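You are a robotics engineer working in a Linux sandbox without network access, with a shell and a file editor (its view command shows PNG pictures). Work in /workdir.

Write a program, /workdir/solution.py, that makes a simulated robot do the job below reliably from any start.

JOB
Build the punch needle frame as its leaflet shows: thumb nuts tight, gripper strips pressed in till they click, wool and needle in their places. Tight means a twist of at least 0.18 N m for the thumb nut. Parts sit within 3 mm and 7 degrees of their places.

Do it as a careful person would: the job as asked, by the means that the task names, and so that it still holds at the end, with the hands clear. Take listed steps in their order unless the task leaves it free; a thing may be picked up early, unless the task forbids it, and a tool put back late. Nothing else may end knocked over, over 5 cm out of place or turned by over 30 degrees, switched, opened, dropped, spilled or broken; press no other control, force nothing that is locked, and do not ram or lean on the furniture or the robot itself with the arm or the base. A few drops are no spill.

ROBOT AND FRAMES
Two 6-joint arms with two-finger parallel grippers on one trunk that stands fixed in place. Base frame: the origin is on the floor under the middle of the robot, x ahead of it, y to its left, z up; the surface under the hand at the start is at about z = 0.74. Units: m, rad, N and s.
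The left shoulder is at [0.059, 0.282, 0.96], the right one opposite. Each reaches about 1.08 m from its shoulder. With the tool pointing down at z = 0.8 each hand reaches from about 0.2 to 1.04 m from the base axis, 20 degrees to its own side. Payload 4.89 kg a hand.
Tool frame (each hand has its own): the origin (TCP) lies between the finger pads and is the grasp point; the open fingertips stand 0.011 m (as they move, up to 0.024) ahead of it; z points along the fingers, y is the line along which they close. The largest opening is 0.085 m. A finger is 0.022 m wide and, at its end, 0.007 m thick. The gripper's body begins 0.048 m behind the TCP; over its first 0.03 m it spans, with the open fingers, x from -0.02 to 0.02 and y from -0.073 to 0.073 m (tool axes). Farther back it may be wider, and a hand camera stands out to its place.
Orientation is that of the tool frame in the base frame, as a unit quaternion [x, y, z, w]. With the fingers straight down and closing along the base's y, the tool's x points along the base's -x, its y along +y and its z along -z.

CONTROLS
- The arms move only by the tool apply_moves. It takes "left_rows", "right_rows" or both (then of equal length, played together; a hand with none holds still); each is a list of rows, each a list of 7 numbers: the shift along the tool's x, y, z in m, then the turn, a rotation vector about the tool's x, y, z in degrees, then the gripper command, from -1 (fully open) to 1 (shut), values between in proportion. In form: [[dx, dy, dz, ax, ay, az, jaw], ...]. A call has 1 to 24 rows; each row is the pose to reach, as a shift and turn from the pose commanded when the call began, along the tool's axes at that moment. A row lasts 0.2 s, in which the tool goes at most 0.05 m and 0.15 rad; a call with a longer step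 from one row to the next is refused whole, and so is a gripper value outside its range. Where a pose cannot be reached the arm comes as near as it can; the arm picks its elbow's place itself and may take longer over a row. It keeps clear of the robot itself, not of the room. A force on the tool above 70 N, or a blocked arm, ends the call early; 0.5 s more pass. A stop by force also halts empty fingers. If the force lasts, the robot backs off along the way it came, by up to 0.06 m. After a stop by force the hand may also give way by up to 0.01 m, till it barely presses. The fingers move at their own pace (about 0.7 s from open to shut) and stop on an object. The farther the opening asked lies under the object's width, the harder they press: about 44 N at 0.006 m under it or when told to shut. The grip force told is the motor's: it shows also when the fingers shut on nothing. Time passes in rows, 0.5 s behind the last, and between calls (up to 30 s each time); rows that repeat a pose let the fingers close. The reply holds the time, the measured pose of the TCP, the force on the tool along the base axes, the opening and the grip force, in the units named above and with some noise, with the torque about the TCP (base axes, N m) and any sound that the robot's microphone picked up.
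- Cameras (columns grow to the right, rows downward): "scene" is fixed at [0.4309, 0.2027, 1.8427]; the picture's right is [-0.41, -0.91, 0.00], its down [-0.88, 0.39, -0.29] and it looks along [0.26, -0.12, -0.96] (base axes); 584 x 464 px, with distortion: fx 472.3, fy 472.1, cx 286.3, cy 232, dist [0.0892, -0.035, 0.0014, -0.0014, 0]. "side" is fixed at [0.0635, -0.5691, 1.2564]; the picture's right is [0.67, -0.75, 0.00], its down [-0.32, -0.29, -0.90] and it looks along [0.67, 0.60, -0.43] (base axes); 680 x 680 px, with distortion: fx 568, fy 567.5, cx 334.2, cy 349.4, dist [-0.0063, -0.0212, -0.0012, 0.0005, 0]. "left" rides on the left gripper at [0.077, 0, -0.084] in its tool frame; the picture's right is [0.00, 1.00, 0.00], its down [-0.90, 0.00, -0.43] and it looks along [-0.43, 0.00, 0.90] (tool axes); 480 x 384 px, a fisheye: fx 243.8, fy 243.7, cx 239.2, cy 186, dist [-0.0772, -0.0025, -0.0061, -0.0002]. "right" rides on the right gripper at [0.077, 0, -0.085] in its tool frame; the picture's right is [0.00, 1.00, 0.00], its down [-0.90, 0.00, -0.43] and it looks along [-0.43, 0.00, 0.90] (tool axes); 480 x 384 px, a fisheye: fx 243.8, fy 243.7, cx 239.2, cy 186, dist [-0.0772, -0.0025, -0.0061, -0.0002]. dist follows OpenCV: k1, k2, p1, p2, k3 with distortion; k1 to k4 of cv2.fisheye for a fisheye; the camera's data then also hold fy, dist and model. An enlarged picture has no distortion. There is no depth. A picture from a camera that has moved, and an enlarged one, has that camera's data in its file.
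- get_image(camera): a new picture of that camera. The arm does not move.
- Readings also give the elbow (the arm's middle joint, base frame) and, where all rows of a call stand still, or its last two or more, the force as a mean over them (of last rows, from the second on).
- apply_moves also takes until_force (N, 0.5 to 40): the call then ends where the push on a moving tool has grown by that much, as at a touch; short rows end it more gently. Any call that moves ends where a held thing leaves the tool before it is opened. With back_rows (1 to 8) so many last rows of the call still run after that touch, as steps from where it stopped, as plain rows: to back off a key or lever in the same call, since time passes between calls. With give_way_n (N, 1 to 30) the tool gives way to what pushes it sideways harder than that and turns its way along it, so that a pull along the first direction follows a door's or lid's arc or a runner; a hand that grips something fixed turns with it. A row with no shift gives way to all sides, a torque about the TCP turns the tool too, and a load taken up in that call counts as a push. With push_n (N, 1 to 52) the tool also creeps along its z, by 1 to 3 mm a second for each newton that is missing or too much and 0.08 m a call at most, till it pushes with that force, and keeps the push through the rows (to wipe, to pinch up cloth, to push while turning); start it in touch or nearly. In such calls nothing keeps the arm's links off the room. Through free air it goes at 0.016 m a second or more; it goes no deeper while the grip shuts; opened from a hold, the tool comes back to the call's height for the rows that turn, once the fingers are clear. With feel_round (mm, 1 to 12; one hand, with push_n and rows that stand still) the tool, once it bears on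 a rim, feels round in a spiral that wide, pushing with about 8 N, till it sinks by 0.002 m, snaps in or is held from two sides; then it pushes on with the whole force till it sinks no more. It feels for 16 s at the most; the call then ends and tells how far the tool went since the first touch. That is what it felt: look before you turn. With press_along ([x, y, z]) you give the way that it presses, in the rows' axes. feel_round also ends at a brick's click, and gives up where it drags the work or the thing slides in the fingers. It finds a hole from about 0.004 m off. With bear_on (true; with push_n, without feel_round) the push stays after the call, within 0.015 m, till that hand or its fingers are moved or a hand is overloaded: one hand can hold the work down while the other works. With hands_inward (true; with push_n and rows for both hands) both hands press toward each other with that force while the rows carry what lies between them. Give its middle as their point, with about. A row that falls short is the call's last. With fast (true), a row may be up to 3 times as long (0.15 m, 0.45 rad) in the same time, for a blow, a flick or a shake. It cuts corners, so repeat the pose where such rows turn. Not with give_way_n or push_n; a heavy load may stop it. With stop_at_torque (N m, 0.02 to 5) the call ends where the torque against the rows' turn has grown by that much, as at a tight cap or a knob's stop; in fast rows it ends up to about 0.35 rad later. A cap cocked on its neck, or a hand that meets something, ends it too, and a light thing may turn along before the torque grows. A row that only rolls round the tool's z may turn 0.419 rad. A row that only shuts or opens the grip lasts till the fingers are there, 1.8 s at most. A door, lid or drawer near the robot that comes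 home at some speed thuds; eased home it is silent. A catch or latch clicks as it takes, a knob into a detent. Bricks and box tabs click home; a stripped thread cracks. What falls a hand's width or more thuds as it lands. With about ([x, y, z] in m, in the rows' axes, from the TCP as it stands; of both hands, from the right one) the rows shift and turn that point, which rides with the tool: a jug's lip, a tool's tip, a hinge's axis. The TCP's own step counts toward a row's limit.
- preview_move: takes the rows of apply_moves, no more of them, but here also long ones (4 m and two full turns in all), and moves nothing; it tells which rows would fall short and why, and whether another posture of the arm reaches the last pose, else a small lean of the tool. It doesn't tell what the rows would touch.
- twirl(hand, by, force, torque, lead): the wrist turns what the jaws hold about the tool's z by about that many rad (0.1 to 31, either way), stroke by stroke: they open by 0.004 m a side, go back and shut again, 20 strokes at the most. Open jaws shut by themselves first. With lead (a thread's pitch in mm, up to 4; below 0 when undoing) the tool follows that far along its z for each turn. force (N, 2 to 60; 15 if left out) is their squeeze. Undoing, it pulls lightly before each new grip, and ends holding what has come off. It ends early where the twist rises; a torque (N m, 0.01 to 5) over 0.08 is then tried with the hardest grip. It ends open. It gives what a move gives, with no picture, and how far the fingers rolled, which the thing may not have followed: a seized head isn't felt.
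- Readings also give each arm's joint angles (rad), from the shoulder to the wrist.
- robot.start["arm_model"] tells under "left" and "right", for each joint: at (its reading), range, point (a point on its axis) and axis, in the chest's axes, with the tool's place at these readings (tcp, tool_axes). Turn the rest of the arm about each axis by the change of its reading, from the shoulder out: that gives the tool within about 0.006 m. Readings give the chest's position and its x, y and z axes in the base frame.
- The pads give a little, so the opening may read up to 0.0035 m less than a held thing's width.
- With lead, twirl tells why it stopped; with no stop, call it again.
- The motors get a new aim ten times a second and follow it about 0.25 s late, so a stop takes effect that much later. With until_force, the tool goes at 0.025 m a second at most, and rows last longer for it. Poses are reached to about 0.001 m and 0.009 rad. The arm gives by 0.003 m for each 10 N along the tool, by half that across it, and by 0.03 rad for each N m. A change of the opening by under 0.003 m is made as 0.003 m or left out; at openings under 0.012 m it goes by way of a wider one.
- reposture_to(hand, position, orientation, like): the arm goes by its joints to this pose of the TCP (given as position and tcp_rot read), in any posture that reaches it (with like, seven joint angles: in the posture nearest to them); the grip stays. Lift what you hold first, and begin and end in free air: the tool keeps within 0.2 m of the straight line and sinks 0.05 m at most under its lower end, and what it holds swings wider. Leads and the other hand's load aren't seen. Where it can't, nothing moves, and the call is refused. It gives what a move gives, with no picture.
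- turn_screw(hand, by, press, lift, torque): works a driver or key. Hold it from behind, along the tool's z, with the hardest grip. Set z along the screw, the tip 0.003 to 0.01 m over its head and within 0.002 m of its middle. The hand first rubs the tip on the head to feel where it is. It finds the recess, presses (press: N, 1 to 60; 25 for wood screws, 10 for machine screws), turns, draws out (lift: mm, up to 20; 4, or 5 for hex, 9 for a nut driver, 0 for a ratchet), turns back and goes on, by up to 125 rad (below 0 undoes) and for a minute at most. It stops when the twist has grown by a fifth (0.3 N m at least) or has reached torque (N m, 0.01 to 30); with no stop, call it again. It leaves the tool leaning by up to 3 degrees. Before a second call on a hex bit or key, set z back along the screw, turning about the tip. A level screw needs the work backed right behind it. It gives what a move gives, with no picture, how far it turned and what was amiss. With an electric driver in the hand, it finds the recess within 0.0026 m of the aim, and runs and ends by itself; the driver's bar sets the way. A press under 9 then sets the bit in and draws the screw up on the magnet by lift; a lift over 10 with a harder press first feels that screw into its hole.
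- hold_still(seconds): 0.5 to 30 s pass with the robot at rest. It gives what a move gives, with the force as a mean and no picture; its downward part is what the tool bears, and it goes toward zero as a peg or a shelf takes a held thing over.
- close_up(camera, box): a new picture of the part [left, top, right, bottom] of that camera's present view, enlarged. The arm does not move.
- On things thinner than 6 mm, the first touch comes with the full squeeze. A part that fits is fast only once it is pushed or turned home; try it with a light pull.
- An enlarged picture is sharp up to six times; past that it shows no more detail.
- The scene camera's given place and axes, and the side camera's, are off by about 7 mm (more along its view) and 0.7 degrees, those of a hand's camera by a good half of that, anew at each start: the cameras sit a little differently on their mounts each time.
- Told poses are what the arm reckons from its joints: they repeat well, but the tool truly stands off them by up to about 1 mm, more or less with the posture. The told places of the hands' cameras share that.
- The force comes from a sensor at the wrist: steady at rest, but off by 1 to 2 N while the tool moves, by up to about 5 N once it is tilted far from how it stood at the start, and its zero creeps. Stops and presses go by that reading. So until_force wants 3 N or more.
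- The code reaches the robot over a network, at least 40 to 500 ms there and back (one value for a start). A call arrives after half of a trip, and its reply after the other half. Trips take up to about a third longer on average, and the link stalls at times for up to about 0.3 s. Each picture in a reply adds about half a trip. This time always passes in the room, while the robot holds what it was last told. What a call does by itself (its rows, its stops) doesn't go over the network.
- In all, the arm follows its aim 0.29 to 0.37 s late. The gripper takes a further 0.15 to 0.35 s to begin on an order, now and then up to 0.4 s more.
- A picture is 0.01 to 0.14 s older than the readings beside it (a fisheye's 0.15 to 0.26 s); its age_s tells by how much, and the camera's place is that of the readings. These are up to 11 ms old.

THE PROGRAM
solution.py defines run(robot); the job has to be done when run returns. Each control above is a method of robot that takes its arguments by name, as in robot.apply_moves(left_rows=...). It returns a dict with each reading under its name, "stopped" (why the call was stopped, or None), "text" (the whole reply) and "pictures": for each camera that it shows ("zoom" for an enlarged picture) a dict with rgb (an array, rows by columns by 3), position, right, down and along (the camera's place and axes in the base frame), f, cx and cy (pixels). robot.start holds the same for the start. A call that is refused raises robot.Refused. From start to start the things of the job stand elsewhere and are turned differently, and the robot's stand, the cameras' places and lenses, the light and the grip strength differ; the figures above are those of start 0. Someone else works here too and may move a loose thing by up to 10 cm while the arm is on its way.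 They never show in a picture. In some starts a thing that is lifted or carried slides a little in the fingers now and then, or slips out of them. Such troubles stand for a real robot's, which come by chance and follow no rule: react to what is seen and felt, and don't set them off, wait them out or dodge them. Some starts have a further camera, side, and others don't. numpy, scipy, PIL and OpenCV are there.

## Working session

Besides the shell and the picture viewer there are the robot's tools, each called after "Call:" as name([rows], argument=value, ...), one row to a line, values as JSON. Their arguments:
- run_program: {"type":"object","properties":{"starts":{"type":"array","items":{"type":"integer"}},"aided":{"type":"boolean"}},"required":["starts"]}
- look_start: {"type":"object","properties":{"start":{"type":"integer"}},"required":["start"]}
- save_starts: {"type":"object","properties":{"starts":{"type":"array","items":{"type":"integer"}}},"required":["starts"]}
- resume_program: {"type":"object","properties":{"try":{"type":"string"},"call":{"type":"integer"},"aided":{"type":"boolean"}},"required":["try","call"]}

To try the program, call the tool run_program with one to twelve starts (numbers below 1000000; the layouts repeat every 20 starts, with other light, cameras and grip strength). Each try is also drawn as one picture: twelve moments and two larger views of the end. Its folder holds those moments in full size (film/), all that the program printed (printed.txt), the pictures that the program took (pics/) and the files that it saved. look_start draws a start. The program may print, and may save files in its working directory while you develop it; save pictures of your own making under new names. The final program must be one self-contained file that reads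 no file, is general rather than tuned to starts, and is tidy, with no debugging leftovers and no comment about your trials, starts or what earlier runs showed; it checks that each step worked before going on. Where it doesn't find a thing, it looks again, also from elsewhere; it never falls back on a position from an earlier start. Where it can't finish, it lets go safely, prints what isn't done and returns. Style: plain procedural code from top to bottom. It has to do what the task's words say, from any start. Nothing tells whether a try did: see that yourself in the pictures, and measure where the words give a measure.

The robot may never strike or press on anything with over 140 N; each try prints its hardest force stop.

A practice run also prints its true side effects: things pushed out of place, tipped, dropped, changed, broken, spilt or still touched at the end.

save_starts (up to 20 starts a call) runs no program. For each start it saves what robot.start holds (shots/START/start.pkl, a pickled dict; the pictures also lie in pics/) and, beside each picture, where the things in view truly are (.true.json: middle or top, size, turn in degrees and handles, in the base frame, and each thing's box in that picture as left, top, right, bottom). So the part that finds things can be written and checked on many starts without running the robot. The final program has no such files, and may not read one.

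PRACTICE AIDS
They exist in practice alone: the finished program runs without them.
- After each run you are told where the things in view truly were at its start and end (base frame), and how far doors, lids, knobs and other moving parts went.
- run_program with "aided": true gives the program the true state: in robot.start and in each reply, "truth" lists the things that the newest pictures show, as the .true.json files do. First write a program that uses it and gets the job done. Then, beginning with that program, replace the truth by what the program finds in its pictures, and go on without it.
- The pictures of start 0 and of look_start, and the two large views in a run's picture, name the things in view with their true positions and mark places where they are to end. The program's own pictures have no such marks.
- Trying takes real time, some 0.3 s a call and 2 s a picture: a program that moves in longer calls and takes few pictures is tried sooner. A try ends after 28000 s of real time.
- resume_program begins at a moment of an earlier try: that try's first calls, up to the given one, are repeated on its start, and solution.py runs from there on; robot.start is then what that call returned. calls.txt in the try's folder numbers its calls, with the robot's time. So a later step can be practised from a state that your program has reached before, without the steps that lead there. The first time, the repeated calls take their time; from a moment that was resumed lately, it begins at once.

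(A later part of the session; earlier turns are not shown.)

```bash
cd /workdir && cat src/p2_see.py
```

```text
# ---------------------------------------------------------------- seeing

LENS = pose((0.077, 0, -0.0845), (0, -0.4457, 0)) @ pose(turn=(0, 0, np.pi / 2))
SIGHT = unit(np.array([-0.22, 0, 1]))
mount = {hand: np.eye(4) for hand in HANDS}
wood = {hand: np.array([0.23, -0.37, 5.24]) for hand in HANDS}


def pixels(picture, points):
    """Where points, given in the camera's frame, show in the picture."""
    return points[..., :2] / np.maximum(points[..., 2:], 1e-3) * picture["f"] + picture["centre"]


def eye_of(picture):
    return picture["told"] @ mount[picture["hand"]]


def sample(image, at):
    """The image at those pixels, and which of them lie in it."""
    column, row = np.rint(at[..., 0]).astype(int), np.rint(at[..., 1]).astype(int)
    inside = (column > 2) & (row > 2) & (column < image.shape[1] - 3) & (row < image.shape[0] - 3)
    return image[row * inside, column * inside], inside


def snap(hand, points, margin=0.01):
    """An enlarged picture of the points, with a mask of what the hands leave free."""
    camera = link["cameras"][hand]
    local = put(inv(tool[hand] @ LENS), points)
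    angle = np.minimum(np.arctan2(norm(local[:, :2], axis=1), local[:, 2]), 0.8)
    at = unit(local[:, :2]) * (angle * (1 + camera["dist"][0] * angle ** 2) * camera["f"])[:, None]
    height, width = camera["rgb"].shape[:2]
    half = np.clip(np.ptp(at, axis=0).max() / 2 + margin / norm(local, axis=1).min() * camera["f"], 30, 165)
    middle = (at.min(0) + at.max(0)) / 2 + [camera["cx"], camera["cy"]]
    middle = np.clip(middle, half, [width - half, height - half])
    shot = call("close_up", camera=hand, box=[int(v) for v in (*middle - half, *middle + half)])["pictures"]["zoom"]
    axes = Rotation.from_matrix(np.stack([shot["right"], shot["down"], shot["along"]], 1))
    picture = dict(hand=hand, told=pose(shot["position"], axes.as_rotvec()), f=shot["f"],
                   centre=np.array([shot["cx"], shot["cy"]]), rgb=shot["rgb"], maps={},
                   smooth=cv2.GaussianBlur(shot["rgb"].astype(np.float32), (0, 0), 0.7))
    free = np.ones(shot["rgb"].shape[:2], np.uint8)
    for block in gripper(readings[hand + "_opening"])[:9]:
        corners = put(inv(eye_of(picture)) @ tool[hand], shell(block, 1.0, -0.002))
        at = np.clip(pixels(picture, corners), -3000, 3000).astype(np.int32)
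        cv2.fillConvexPoly(free, cv2.convexHull(at), 0)
    picture["free"] = free
    picture["beside"] = [(gripper(readings[OTHER[hand] + "_opening"]), tool[OTHER[hand]])]
    return picture


def outline(kind, eye):
    """Points and directions along the edges that an eye (in the thing's frame) sees of it."""
    edges = [kind["edges"]]
    for block in kind["solids"][kind["solids"][:, 6] > 0]:
        away = (eye - block[:3])[:2]
        radius_at_eye = block[3:5].mean() + (block[4] - block[3]) * (eye[2] - block[2]) / (2 * block[5])
        for side in (-1, 1) if norm(away) > 1.1 * abs(radius_at_eye) else ():
            angle = np.arctan2(away[1], away[0]) + side * np.arccos(radius_at_eye / norm(away))
            out = np.array([np.cos(angle), np.sin(angle), 0])
            edges.append(stroke(block[:3] + out * block[3] - UP * block[5],
                                block[:3] + out * block[4] + UP * block[5], kind["spacing"]))
    edges = np.vstack(edges)
    return edges[~hidden(kind["own"], edges[:, :3], eye, 0.0003)]


def screens(picture, thing):
    """What may hide a thing in a picture: the other things, held or not, and the other hand."""
    return pack(picture["beside"] + [(t["kind"]["solids"], t["pose"]) for t in things if t is not thing])


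def unhidden(picture, screen, seen_as, points):
    """Which of a thing's points show; seen_as is its pose in the camera's frame."""
    eye = eye_of(picture)
    free, inside = sample(picture["free"], pixels(picture, put(seen_as, points)))
    return inside & (free > 0) & ~hidden(screen, put(eye @ seen_as, points), eye[:3, 3], 0.0007)


def match_edges(picture, kind, screen, seen_as, width):
    """Pairs the outline with the steps in colour nearby: points, normals, pixels and weights."""
    edges = outline(kind, inv(seen_as)[:3, 3])
    edges = edges[unhidden(picture, screen, seen_as, edges[:, :3])]
    at = pixels(picture, put(seen_as, edges[:, :3]))
    along = unit(pixels(picture, put(seen_as, edges[:, :3] + 1e-4 * edges[:, 3:])) - at)
    normal = along[:, ::-1] * [1, -1]
    if not len(edges):
        return edges[:, :3], normal, at, np.zeros(0)
    offsets = np.arange(-int(2.5 * width) - 3, int(2.5 * width) + 4)
    profile = 0
    for aside in (-1.2, 0, 1.2):
        line = ((at + aside * along)[:, None] + offsets[:, None] * normal[:, None]).astype(np.float32)
        profile += cv2.remap(picture["smooth"], line, None, cv2.INTER_LINEAR, borderMode=cv2.BORDER_REPLICATE) / 3
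    change = norm(profile[:, 2:] - profile[:, :-2], axis=2)
    before, here, after = change[:, :-2], change[:, 1:-1], change[:, 2:]
    peak = (here > before) & (here >= after) & (here > 7)
    offsets = offsets[2:-2] + peak * 0.5 * (before - after) / np.minimum(before - 2 * here + after, -1e-6)
    best = np.arange(len(at)), (np.minimum(here * peak, 60) * np.exp(-0.5 * (offsets / (1.5 * width)) ** 2)).argmax(1)
    return edges[:, :3], normal, at + offsets[best][:, None] * normal, np.minimum((here * peak)[best], 40) / 40


def align(views, seen_as, leeway, reach):
    """Fits x so that for each of the views (picture, thing) the thing, at its pose seen_as(x) in the camera's
    frame, meets the edges. leeway is how far each x is likely from 0; reach is how far off the edges may be, in m."""
    x, leeway = np.zeros(len(leeway)), np.array(leeway)
    screen = [screens(picture, thing) for picture, thing in views]
    widest = max(reach * p["f"] / norm(put(T, t["kind"]["middle"])) for (p, t), T in zip(views, seen_as(x)))
    for width in np.r_[np.geomspace(max(widest, 1.5), 1, 6), 1]:
        pairs = [match_edges(p, t["kind"], s, T, width) for (p, t), s, T in zip(views, screen, seen_as(x))]

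        def misfit(x):
            return np.concatenate([((pixels(p, put(T, points)) - at) * normal).sum(1)
                                   for (p, _), T, (points, normal, at, _) in zip(views, seen_as(x), pairs)])

        errors, strength, step = misfit(x), np.concatenate([pair[3] for pair in pairs]), 0 * x
        slopes = np.stack([(misfit(x + 1e-5 * axis) - errors) / 1e-5 for axis in np.eye(len(x))], 1)
        for _ in range(6):
            weights = 0.1 * strength / (1 + ((errors + slopes @ step) / width) ** 2) ** 2 / width
            normal_matrix = slopes.T @ (slopes * weights[:, None]) + np.diag(leeway ** -2.0)
            step = -np.linalg.solve(normal_matrix, slopes.T @ (weights * errors) + x / leeway ** 2)
        x = x + step
    return x


def tints(rgb):
    logs = np.log(rgb.astype(np.float32) + 8)
    return np.stack([logs[..., 0] - logs[..., 1], logs[..., 2] - logs[..., 1], logs[..., 1]], -1)


def likeness(rgb, hand, kind):
    """From 0 to 1: how well colours go with that kind of thing."""
    tint, spread = kind["tint"]
    glare = np.interp(rgb[..., :1], (240, 253), (1, 1.8))
    return np.exp(-(((tints(rgb) - wood[hand] - tint) / spread / glare) ** 2).sum(-1) ** 2 / 8)


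def quality(picture, parts):
    """From 0 to 1: how well the picture's edges and colours bear out the parts at their poses."""
    found = []
    for part in parts:
        kind, seen_as, screen = part["kind"], inv(eye_of(picture)) @ part["pose"], screens(picture, part)
        slack = max(1.2, 0.0007 * picture["f"] / norm(put(seen_as, kind["middle"])))
        points, normal, at, strength = match_edges(picture, kind, screen, seen_as, slack / 1.2)
        met = (norm(pixels(picture, put(seen_as, points)) - at, axis=1) < slack) * np.minimum(2 * strength, 1)
        skin = kind["skin"][~hidden(kind["own"], kind["skin"], inv(seen_as)[:3, 3], 0.0003)]
        skin = skin[unhidden(picture, screen, seen_as, skin)]
        colours = sample(picture["smooth"], pixels(picture, put(seen_as, skin)))[0]
        found.append((met, normal, likeness(colours, picture["hand"], kind)))
    met, normal, alike = (np.concatenate(column) for column in zip(*found))
    if len(met) < 20 or len(alike) < 3:
        return 0.0
    weakest = np.linalg.eigvals(inv(normal.T @ normal + np.eye(2)) @ ((normal.T * met) @ normal + 0.5 * np.eye(2))).real.min()
    return met.mean() ** 0.65 * weakest ** 0.35 * min(1, (0.7 if parts[0].get("hand") else 0.5) + alike.mean())


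def refit(pictures, thing, leeway, reach, frame=None):
    """Corrects a thing's pose (the base's with the legs and rails on it); leeway holds for shifts and turns
    in frame (default: about its middle, in base axes). Returns the worst of the pictures' qualities."""
    frame = pose(middle_of(thing)) if frame is None else frame
    move(thing, thing["pose"])
    parts = [thing] + [t for t in riders(thing) if t["name"] in ("leg", "long rail", "short rail")]
    views = list(itertools.product(pictures, parts))
    chains = [(inv(eye_of(p)) @ frame, inv(frame) @ t["pose"]) for p, t in views]

    def seen_as(x):
        change = pose(x[:3], x[3:])
        return [outer @ change @ inner for outer, inner in chains]

    x = align(views, seen_as, leeway, reach)
    move(thing, frame @ pose(x[:3], x[3:]) @ chains[0][1])
    return min(quality(picture, parts) for picture in pictures)


def settle(pictures, thing, leeway, scatter, tries, frame=None):
    """Refits a thing, and until the fit is clear does so again from poses scattered around; keeps the best."""
    frame = pose(middle_of(thing)) if frame is None else frame
    start, chance = thing["pose"], np.random.default_rng(0)
    best = (-1, 0.0, start)
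    for k in range(tries):
        size = 0 if k < 2 else 0.3 + 0.7 * k / tries
        x = size * chance.normal(size=6) * scatter
        around = best[2] if k % 2 else start
        thing["pose"] = frame @ pose(x[:3], x[3:]) @ inv(frame) @ around
        score = refit(pictures, thing, leeway, 0.003, frame)
        change = inv(frame) @ thing["pose"] @ inv(start) @ frame
        far = norm(np.r_[change[:3, 3], turn_of(change)] / np.add(scatter, leeway))
        best = max(best, (score - 0.04 * far, score, thing["pose"]), key=lambda trial: trial[0])
        if best[1] > CLEAR:
            break
    move(thing, best[2])
    return best[1]


def coarse_maps(picture, scale):
    """The picture shrunk, and for eight directions how clear an edge runs near each pixel."""
    if scale not in picture["maps"]:
        small = cv2.resize(picture["smooth"], None, fx=scale, fy=scale, interpolation=cv2.INTER_AREA)
        dx, dy = (cv2.Sobel(small, -1, *order) / 4 for order in ((1, 0), (0, 1)))
        change = [norm(np.cos(a) * dx + np.sin(a) * dy, axis=2) for a in np.arange(8) * np.pi / 8]
        clear = np.clip((np.stack(change, -1) - np.stack(change[4:] + change[:4], -1) - 4) / 24, 0, 1)
        clear = 0.6 * cv2.dilate(clear, np.ones((3, 3))) + 0.4 * clear
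        free = cv2.resize(picture["free"], small.shape[1::-1], interpolation=cv2.INTER_NEAREST)
        picture["maps"][scale] = small, np.float32(np.vstack(clear.transpose(2, 0, 1))), np.float32(free)
    return picture["maps"][scale]


def guesses(picture, name, around, radius, rests):
    """Likely poses of such a thing within radius of a point, each after its rough score."""
    kind, eye = KINDS[name], eye_of(picture)
    view, step = inv(eye), np.clip(kind["size"] / 50, 0.002, 0.006)
    scale = min(1.0, round(2 * norm(eye[:3, 3] - around) / picture["f"] / step * 20) / 20 + 0.05)
    small, clear, free = coarse_maps(picture, scale)
    alike = np.float32(likeness(small, picture["hand"], kind)) * free
    offsets = grid(*[np.arange(-radius, radius + step, step)] * 2)
    spots = np.c_[offsets + around[:2], floor_at(offsets + around[:2]) if name not in FIXTURES else 0 * offsets[:, 0] + TABLE]
    for other in named(*HOLDS) if name in HOLDS else ():
        spots = spots[distances(other["kind"]["own"], put(inv(other["pose"]), spots + 0.007 * UP)).min(0) > 0.004]

    def where(points, shifts):
        """The shrunk picture's pixels of the points, for each of the shifts."""
        local = [np.add.outer(a, b, dtype=np.float32) for a, b in zip(put(view, shifts).T, view[:3, :3] @ points.T)]
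        zoom, centre = np.float32(picture["f"] * scale) / local[2], np.float32((picture["centre"] + 0.5) * scale - 0.5)
        return local[0] * zoom + centre[0], local[1] * zoom + centre[1]

    def read(image, at):
        return cv2.remap(image, *at, cv2.INTER_NEAREST)

    found = []
    for rest in rests:
        upright = rest[2, 2] > 0.9
        span = 2 * np.pi / (kind["folds"] if upright else 1)
        extent = norm(put(rest, kind["hull"])[:, :2], axis=1).max()
        yaws = np.linspace(0, span, 1 if upright and kind["folds"] > 4 else int(span * extent / step / 1.5) + 1, endpoint=False)
        wide = int(0.008 / step * 4) + 1
        hopeful, inside = sample(cv2.dilate(alike, np.ones((wide, wide))), np.hstack(where(put(rest, [kind["middle"]]), spots)))
        places = spots[inside & (hopeful > 0.5)]
        tiles = np.floor((places[:, :2] - around[:2]) / max(0.08, extent) + 0.5) @ [1, 100]
        for tile, yaw in itertools.product(np.unique(tiles), yaws):
            shifts = places[tiles == tile]
            T = flat(0, 0, 0, yaw) @ rest
            local_eye = put(inv(T), eye[:3, 3] - shifts.mean(0))
            skin = kind["skin"][::len(kind["skin"]) // 60 + 1]
            at = where(put(T, skin[~hidden(kind["own"], skin, local_eye, 0.0003)]), shifts)
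            colour = np.minimum(read(alike, at).sum(1) / np.maximum(read(free, at).sum(1), 1) / 0.7, 1)
            shifts, colour = shifts[colour > 0.5], colour[colour > 0.5]
            if not len(shifts):
                continue
            edges = outline(kind, local_eye)
            edges = edges[::len(edges) // 70 + 1]
            at = where(put(T, edges[:, :3]), shifts)
            ahead = where(put(T, edges[:, :3] + 1e-3 * edges[:, 3:]), shifts[:1])
            direction = np.rint(np.arctan2(at[0][:1] - ahead[0], ahead[1] - at[1][:1]) * 8 / np.pi) % 8
            shown = read(free, at)
            edge = (read(clear, (at[0], at[1] + direction * len(free))) * shown).sum(1)
            scores = colour * edge / np.maximum(shown.sum(1), 0.8 * len(edges))
            found += [(scores[i], shifted(T, shifts[i])) for i in np.argsort(-scores)[:40] if scores[i] > 0.25]
    best = []
    for score, T in sorted(found, key=lambda pair: -pair[0]):
        if len(best) < 10 and all(norm((T - S)[:3, 3]) > 4 * step or (T * S)[:3, :3].sum() < 2.7 for _, S in best):
            best.append((score, T))
    return best


LEVEL = (0.01, 0.01, 0.001, 0.002, 0.002, 0.1)
UNSURE = (0.01, 0.01, 0.008, 0.015, 0.015, 0.1)
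CLOSE = (0.002, 0.002, 0.001, 0.002, 0.002, 0.02)
GOOD, CLEAR = 0.45, 0.76
# Stages of a fit (see measure): flat or anyhow on the table; unmoved, slid or swung in the fingers.
LYING = [(0, (0.004, 0.004, 0.001, 0.002, 0.002, 0.04), (0.004, 0.004, 0.001, 0, 0, 0.04), 6),
         (CLEAR, (0.005, 0.005, 0.005, 0.04, 0.04, 0.05), (0.005, 0.005, 0.005, 0.06, 0.06, 0.06), 16)]
HELD = [(0, (0.001, 0.0005, 0.0003, 0.002, 0.003, 0.004), (0, 0, 0, 0, 0, 0), 1),
        (CLEAR, (0.003, 0.001, 0.001, 0.004, 0.03, 0.01), (0.007, 0, 0.007, 0, 0.15, 0), 36),
        (GOOD, (0.003, 0.001, 0.003, 0.004, 0.1, 0.01), (0.007, 0, 0.007, 0, 0.9, 0), 50)]


def overlaps(thing, other):
    """Whether two things would take up the same room."""
    return any((distances(b["kind"]["own"], put(inv(b["pose"]) @ a["pose"], a["kind"]["core"])).min(0) < 0).mean() > 0.2
               for a, b in ((thing, other), (other, thing)))


def spot(views, name, count, upset=False, leeway=LEVEL):
    """Adds up to count such things, the clearest in the views (picture, point, radius); returns them."""
    kind, trials, spotted = KINDS[name], [], []
    for picture, around, radius in views:
        for rough, T in guesses(picture, name, around, radius, kind["rests"][:None if upset else 1]):
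            trial = dict(name=name, kind=kind, pose=T)
            score = refit([picture], trial, leeway, np.clip(kind["size"] / 60, 0.002, 0.005))
            if score > GOOD:
                trials.append((score + 2 * rough, picture, trial))
    for rank, picture, trial in sorted(trials, key=lambda entry: -entry[0]):
        if len(spotted) < count and not any(overlaps(trial, t) for t in things if t["name"] != "rack"):
            spotted.append(add(name, trial["pose"]))
            spotted[-1]["score"] = settle([picture], spotted[-1], leeway, (0.003, 0.003, 0, 0, 0, 0.01), 10)
    return spotted


def viewpoint(hand, point, distance, like):
    """A tool pose, as like the given one as reach and room allow, whose camera looks at the point."""
    leans = [(0, 0, 0)] + [size * np.array([np.cos(a), np.sin(a), 0]) for size in (0.2, 0.4, 0.6) for a in np.arange(8) * np.pi / 4]
    poses, costs = [], []
    for lean, yaw in itertools.product(leans, np.arange(-5, 7) * np.pi / 6):
        T = pose(turn=lean) @ flat(0, 0, 0, yaw) @ pose(turn=turn_of(like))
        poses.append(shifted(T, point - put(T, LENS[:3, 3] + distance * SIGHT)))
        costs.append(norm(lean) + 0.3 * abs(yaw))
    spare, _, _, joints = posture(hand, np.array(poses))
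    packed, balls = obstacles(), hand_balls(hand)
    usable = (spare > 0.01) & (arm_clearance(packed, joints) > 0.02)
    for k in np.argsort(costs):
        if usable[k] and poses[k][2, 2] < -0.5 and clearance(packed, poses[k], balls, 0.02) >= 0.02:
            return poses[k]
    raise Setback(f"the {hand} hand cannot look there")


def look(hand, point, distance, radius, like=DOWN):
    """Goes to look at what lies within radius of a point."""
    travel(hand, viewpoint(hand, point, distance, like))
    return snap(hand, point + radius * np.array([[1, 0, 0], [-1, 0, 0], [0, 1, 0], [0, -1, 0]]), 0)


def calibrate(hand, base):
    """Finds how the camera truly sits on the hand, and the wood's colour, from views of the base."""
    pictures, sightings = [], []
    for yaw, lean, aside, distance in ((0, 0, 0, 0.4), (1.4, 0.3, 0.04, 0.3), (0, -0.3, 0, 0.27), (-1.4, 0, -0.04, 0.3)):
        point = put(base["pose"], (aside, 0, 0))
        like = flat(0, 0, 0, yaw) @ DOWN @ pose(turn=(0, lean, 0))
        picture = look(hand, point, distance, 0.2, like)
        before = base["pose"]
        forget(base)
        seen = spot([(picture, before[:3, 3], 0.025)], "base", 1, leeway=UNSURE)
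        things[:] = [t for t in things if t["name"] != "base"] + [base]
        if seen:
            pictures.append(picture)
            sightings.append(inv(eye_of(picture)) @ seen[0]["pose"])
    if len(pictures) < 3:
        raise Setback("the base does not show where it was")
    corners = shell(base["kind"]["solids"][0], 1.0)
    leeway = np.array([0.02, 0.02, 0.001, 1e-4, 1e-4, 0.1] + [0.004] * 3 + [0.008] * 3)

    def seen_as(x):
        return [inv(p["told"] @ pose(x[6:9], x[9:])) @ base["pose"] @ pose(x[:3], x[3:6]) for p in pictures]

    def misfit(x):
        errors = [pixels(p, put(T, corners)) - pixels(p, put(S, corners)) for p, T, S in zip(pictures, seen_as(x), sightings)]
        return np.r_[np.ravel(errors) / 3, x / leeway]

    rough = least_squares(misfit, np.zeros(12), x_scale=leeway, loss="soft_l1").x
    x = rough + align([(picture, base) for picture in pictures], lambda x: seen_as(rough + x), leeway, 0.004)
    base["pose"], mount[hand] = base["pose"] @ pose(x[:3], x[3:6]), pose(x[6:9], x[9:])
    if min(quality(picture, [base]) for picture in pictures) < GOOD:
        raise Setback("the views of the base do not agree")
    board = put(inv(eye_of(pictures[0])) @ base["pose"], grid(np.linspace(-0.12, 0.1, 20), np.linspace(-0.06, 0.06, 20), [0]))
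    wood[hand] = np.median(tints(sample(pictures[0]["smooth"], pixels(pictures[0], board))[0]), 0)


def find_pins(pictures, strip):
    """Rolls a strip's pose to the side on which the pictures show its rows of pins."""
    kind, T = strip["kind"], strip["pose"]
    along = np.arange(0.005 - kind["size"] / 2, kind["size"] / 2 - 0.005, 0.0005)
    rolls = [turned(T, T[:3, 0] * k * np.pi / 2, middle_of(strip)) for k in range(4)]
    ripples = []
    for roll in rolls:
        ripple = 0
        for picture, row in itertools.product(pictures, (-0.0035, 0, 0.0035)):
            seen_as, strongest = inv(eye_of(picture)) @ roll, 0
            for line in (grid(along, [row + aside], [height]) for aside in (-7e-4, 0, 7e-4) for height in (0.0145, 0.0153)):
                shows = unhidden(picture, screens(picture, strip), seen_as, line)
                shows &= ~hidden(kind["own"], line, inv(seen_as)[:3, 3], 0)
                if shows.sum() > 60:
                    grey = sample(picture["rgb"], pixels(picture, put(seen_as, line[shows])))[0].mean(1)
                    steps = np.clip(np.diff(grey), -60, 60)
                    strongest = max(strongest, abs((steps * np.exp(2j * np.pi * along[shows][1:] / 0.004)).mean()))
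            ripple += strongest
        ripples.append(ripple)
    strip["ripples"] = ripples
    if max(ripples) < 2:
        ripples = [-roll[2, 2] for roll in rolls]
    strip["pose"] = rolls[int(np.argmax(ripples))]


def nearer_hand(point):
    return "left" if point[1] > 0.05 else "right"


def picture_of(hand, thing, margin=0.02):
    return snap(hand, put(thing["pose"], thing["kind"]["hull"]), margin)


def two_views(hand, thing, margin):
    """Pictures of a thing from aslant and from above."""
    length = thing["pose"][:3, 2 if thing["kind"]["folds"] > 2 else 0]
    yaw = np.arctan(length[1] / (length[0] + 1e-9)) if abs(length[2]) < 0.7 else 0
    pictures = []
    for lean in ((0.4 * HANDS[hand], 0, 0), (0, 0, 0)):
        like = flat(0, 0, 0, yaw) @ DOWN @ pose(turn=lean)
        travel(hand, viewpoint(hand, middle_of(thing), 0.19 + 0.35 * thing["kind"]["size"], like))
        pictures.append(picture_of(hand, thing, margin))
    return pictures


def measure(pictures, thing, stages=LYING, frame=None):
    """Fits a thing with more and more freedom while the fit is not good enough for the next stage to be
    left out; a freer fit counts only if it is clearly better. Returns the quality."""
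    start, score = thing["pose"], -1
    for enough, leeway, scatter, tries in stages:
        if score < enough:
            kept, thing["pose"] = thing["pose"], thing["pose"] if score > GOOD else start
            freer = settle(pictures, thing, leeway, scatter, tries, frame)
            thing["pose"], score = (thing["pose"], freer) if freer > score + 0.06 else (kept, score)
    return score


def examine(thing):
    """Measures a loose thing from two sides; forgets it, and returns None, if the pictures do not bear it out."""
    try:
        pictures = two_views(nearer_hand(middle_of(thing)), thing, 0.03)
    except Setback:
        return forget(thing)
    score = measure(pictures, thing)
    if "strip" in thing["name"]:
        find_pins(pictures, thing)
        score = measure(pictures, thing)
    if score < GOOD:
        return forget(thing)
    level(thing)
    return thing


def level(thing):
    """Takes a thing that lies nearly flat to lie quite flat."""
    T = thing["pose"]
    axis = np.abs(T[2, :3]).argmax()
    lean = np.cross(T[:3, axis] * np.sign(T[2, axis]), UP)
    if norm(lean) < 0.05 and norm(lean) * thing["kind"]["size"] < 0.004:
        thing["pose"] = turned(T, lean, middle_of(thing))


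def hunt(name, hint, everywhere):
    """Searches for such a thing near the hint, or all over the table, from two sides; None if there is none."""
    centre = named("base")[0]["pose"][:3, 3]
    points = grid(centre[0] + np.array([-0.24, 0.02]), centre[1] + np.arange(-2, 3) * 0.27, [TABLE])
    points = [np.r_[hint[:2], TABLE], *points[np.argsort(norm(points - hint, axis=1))][:None if everywhere else 2]]
    for yaw, point in itertools.product((0, 1.5), points):
        with suppress(Setback):
            picture = look(nearer_hand(point), point, 0.36, 0.2, flat(0, 0, 0, yaw) @ DOWN)
            for thing in spot([(picture, point, 0.19)], name, 1, upset=True):
                if examine(thing):
                    return thing
    return None


def find_base():
    """Finds the base and sets up both hand cameras on it."""
    for x, y, yaw in ((0.72, 0.1, 0), (0.62, -0.15, 0), (0.62, 0.35, 0), (0.72, 0.1, 1.5), (0.55, 0.1, -1.5)):
        point = np.array([x, y, TABLE])
        for base in spot([(look(nearer_hand(point), point, 0.5, 0.3, flat(0, 0, 0, yaw) @ DOWN), point, 0.2)],
                         "base", 1, leeway=UNSURE):
            base["pose"] = flat(*base["pose"][:2, 3], TABLE + 0.024, turn_of(base["pose"])[2])
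            try:
                for hand in HANDS:
                    calibrate(hand, base)
                return base
            except Setback:
                forget(base)
    raise Setback("the base was not found")


def find_trays(base):
    """Finds the trays around the base; returns the views taken."""
    views = []
    for hand, x, y in (("right", -0.06, -0.33), ("right", -0.2, 0), ("left", -0.05, 0.36)):
        point = np.r_[base["pose"][:2, 3] + [x, y], TABLE]
        views.append((look(hand, point, 0.45, 0.26), point))
    things[:] = [t for t in things if "tray" not in t["name"]]
    for (picture, point), name in zip(views, ("wide tray", "narrow tray", "wide tray")):
        spot([(picture, point, 0.14)], name, 1)
    return views


def survey(base):
    """Finds the trays and the parts in and near them."""
    views, racks = find_trays(base), []
    for holder, (picture, _), yaw in itertools.product(named("wide tray"), views[::2], (0, np.pi)):
        T = holder["pose"] @ flat(0, 0, 0, yaw)
        trials = [dict(name=name, kind=KINDS[name], pose=T @ socket) for name, socket in SOCKETS]
        racks.append((np.mean([refit([picture], trial, CLOSE, 0.002) for trial in trials]), T))
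    if racks and max(score for score, _ in racks) > 0.3:
        T = max(racks, key=lambda pair: pair[0])[1]
        for name, socket in [("rack", np.eye(4))] + SOCKETS:
            add(name, T @ socket)
    for name, count in (("wool", 1), ("nut", 4), ("long strip", 2), ("short strip", 2), ("long rail", 2), ("short rail", 2)):
        spot([(picture, point, 0.3) for picture, point in views], name, count, upset="strip" in name)
```

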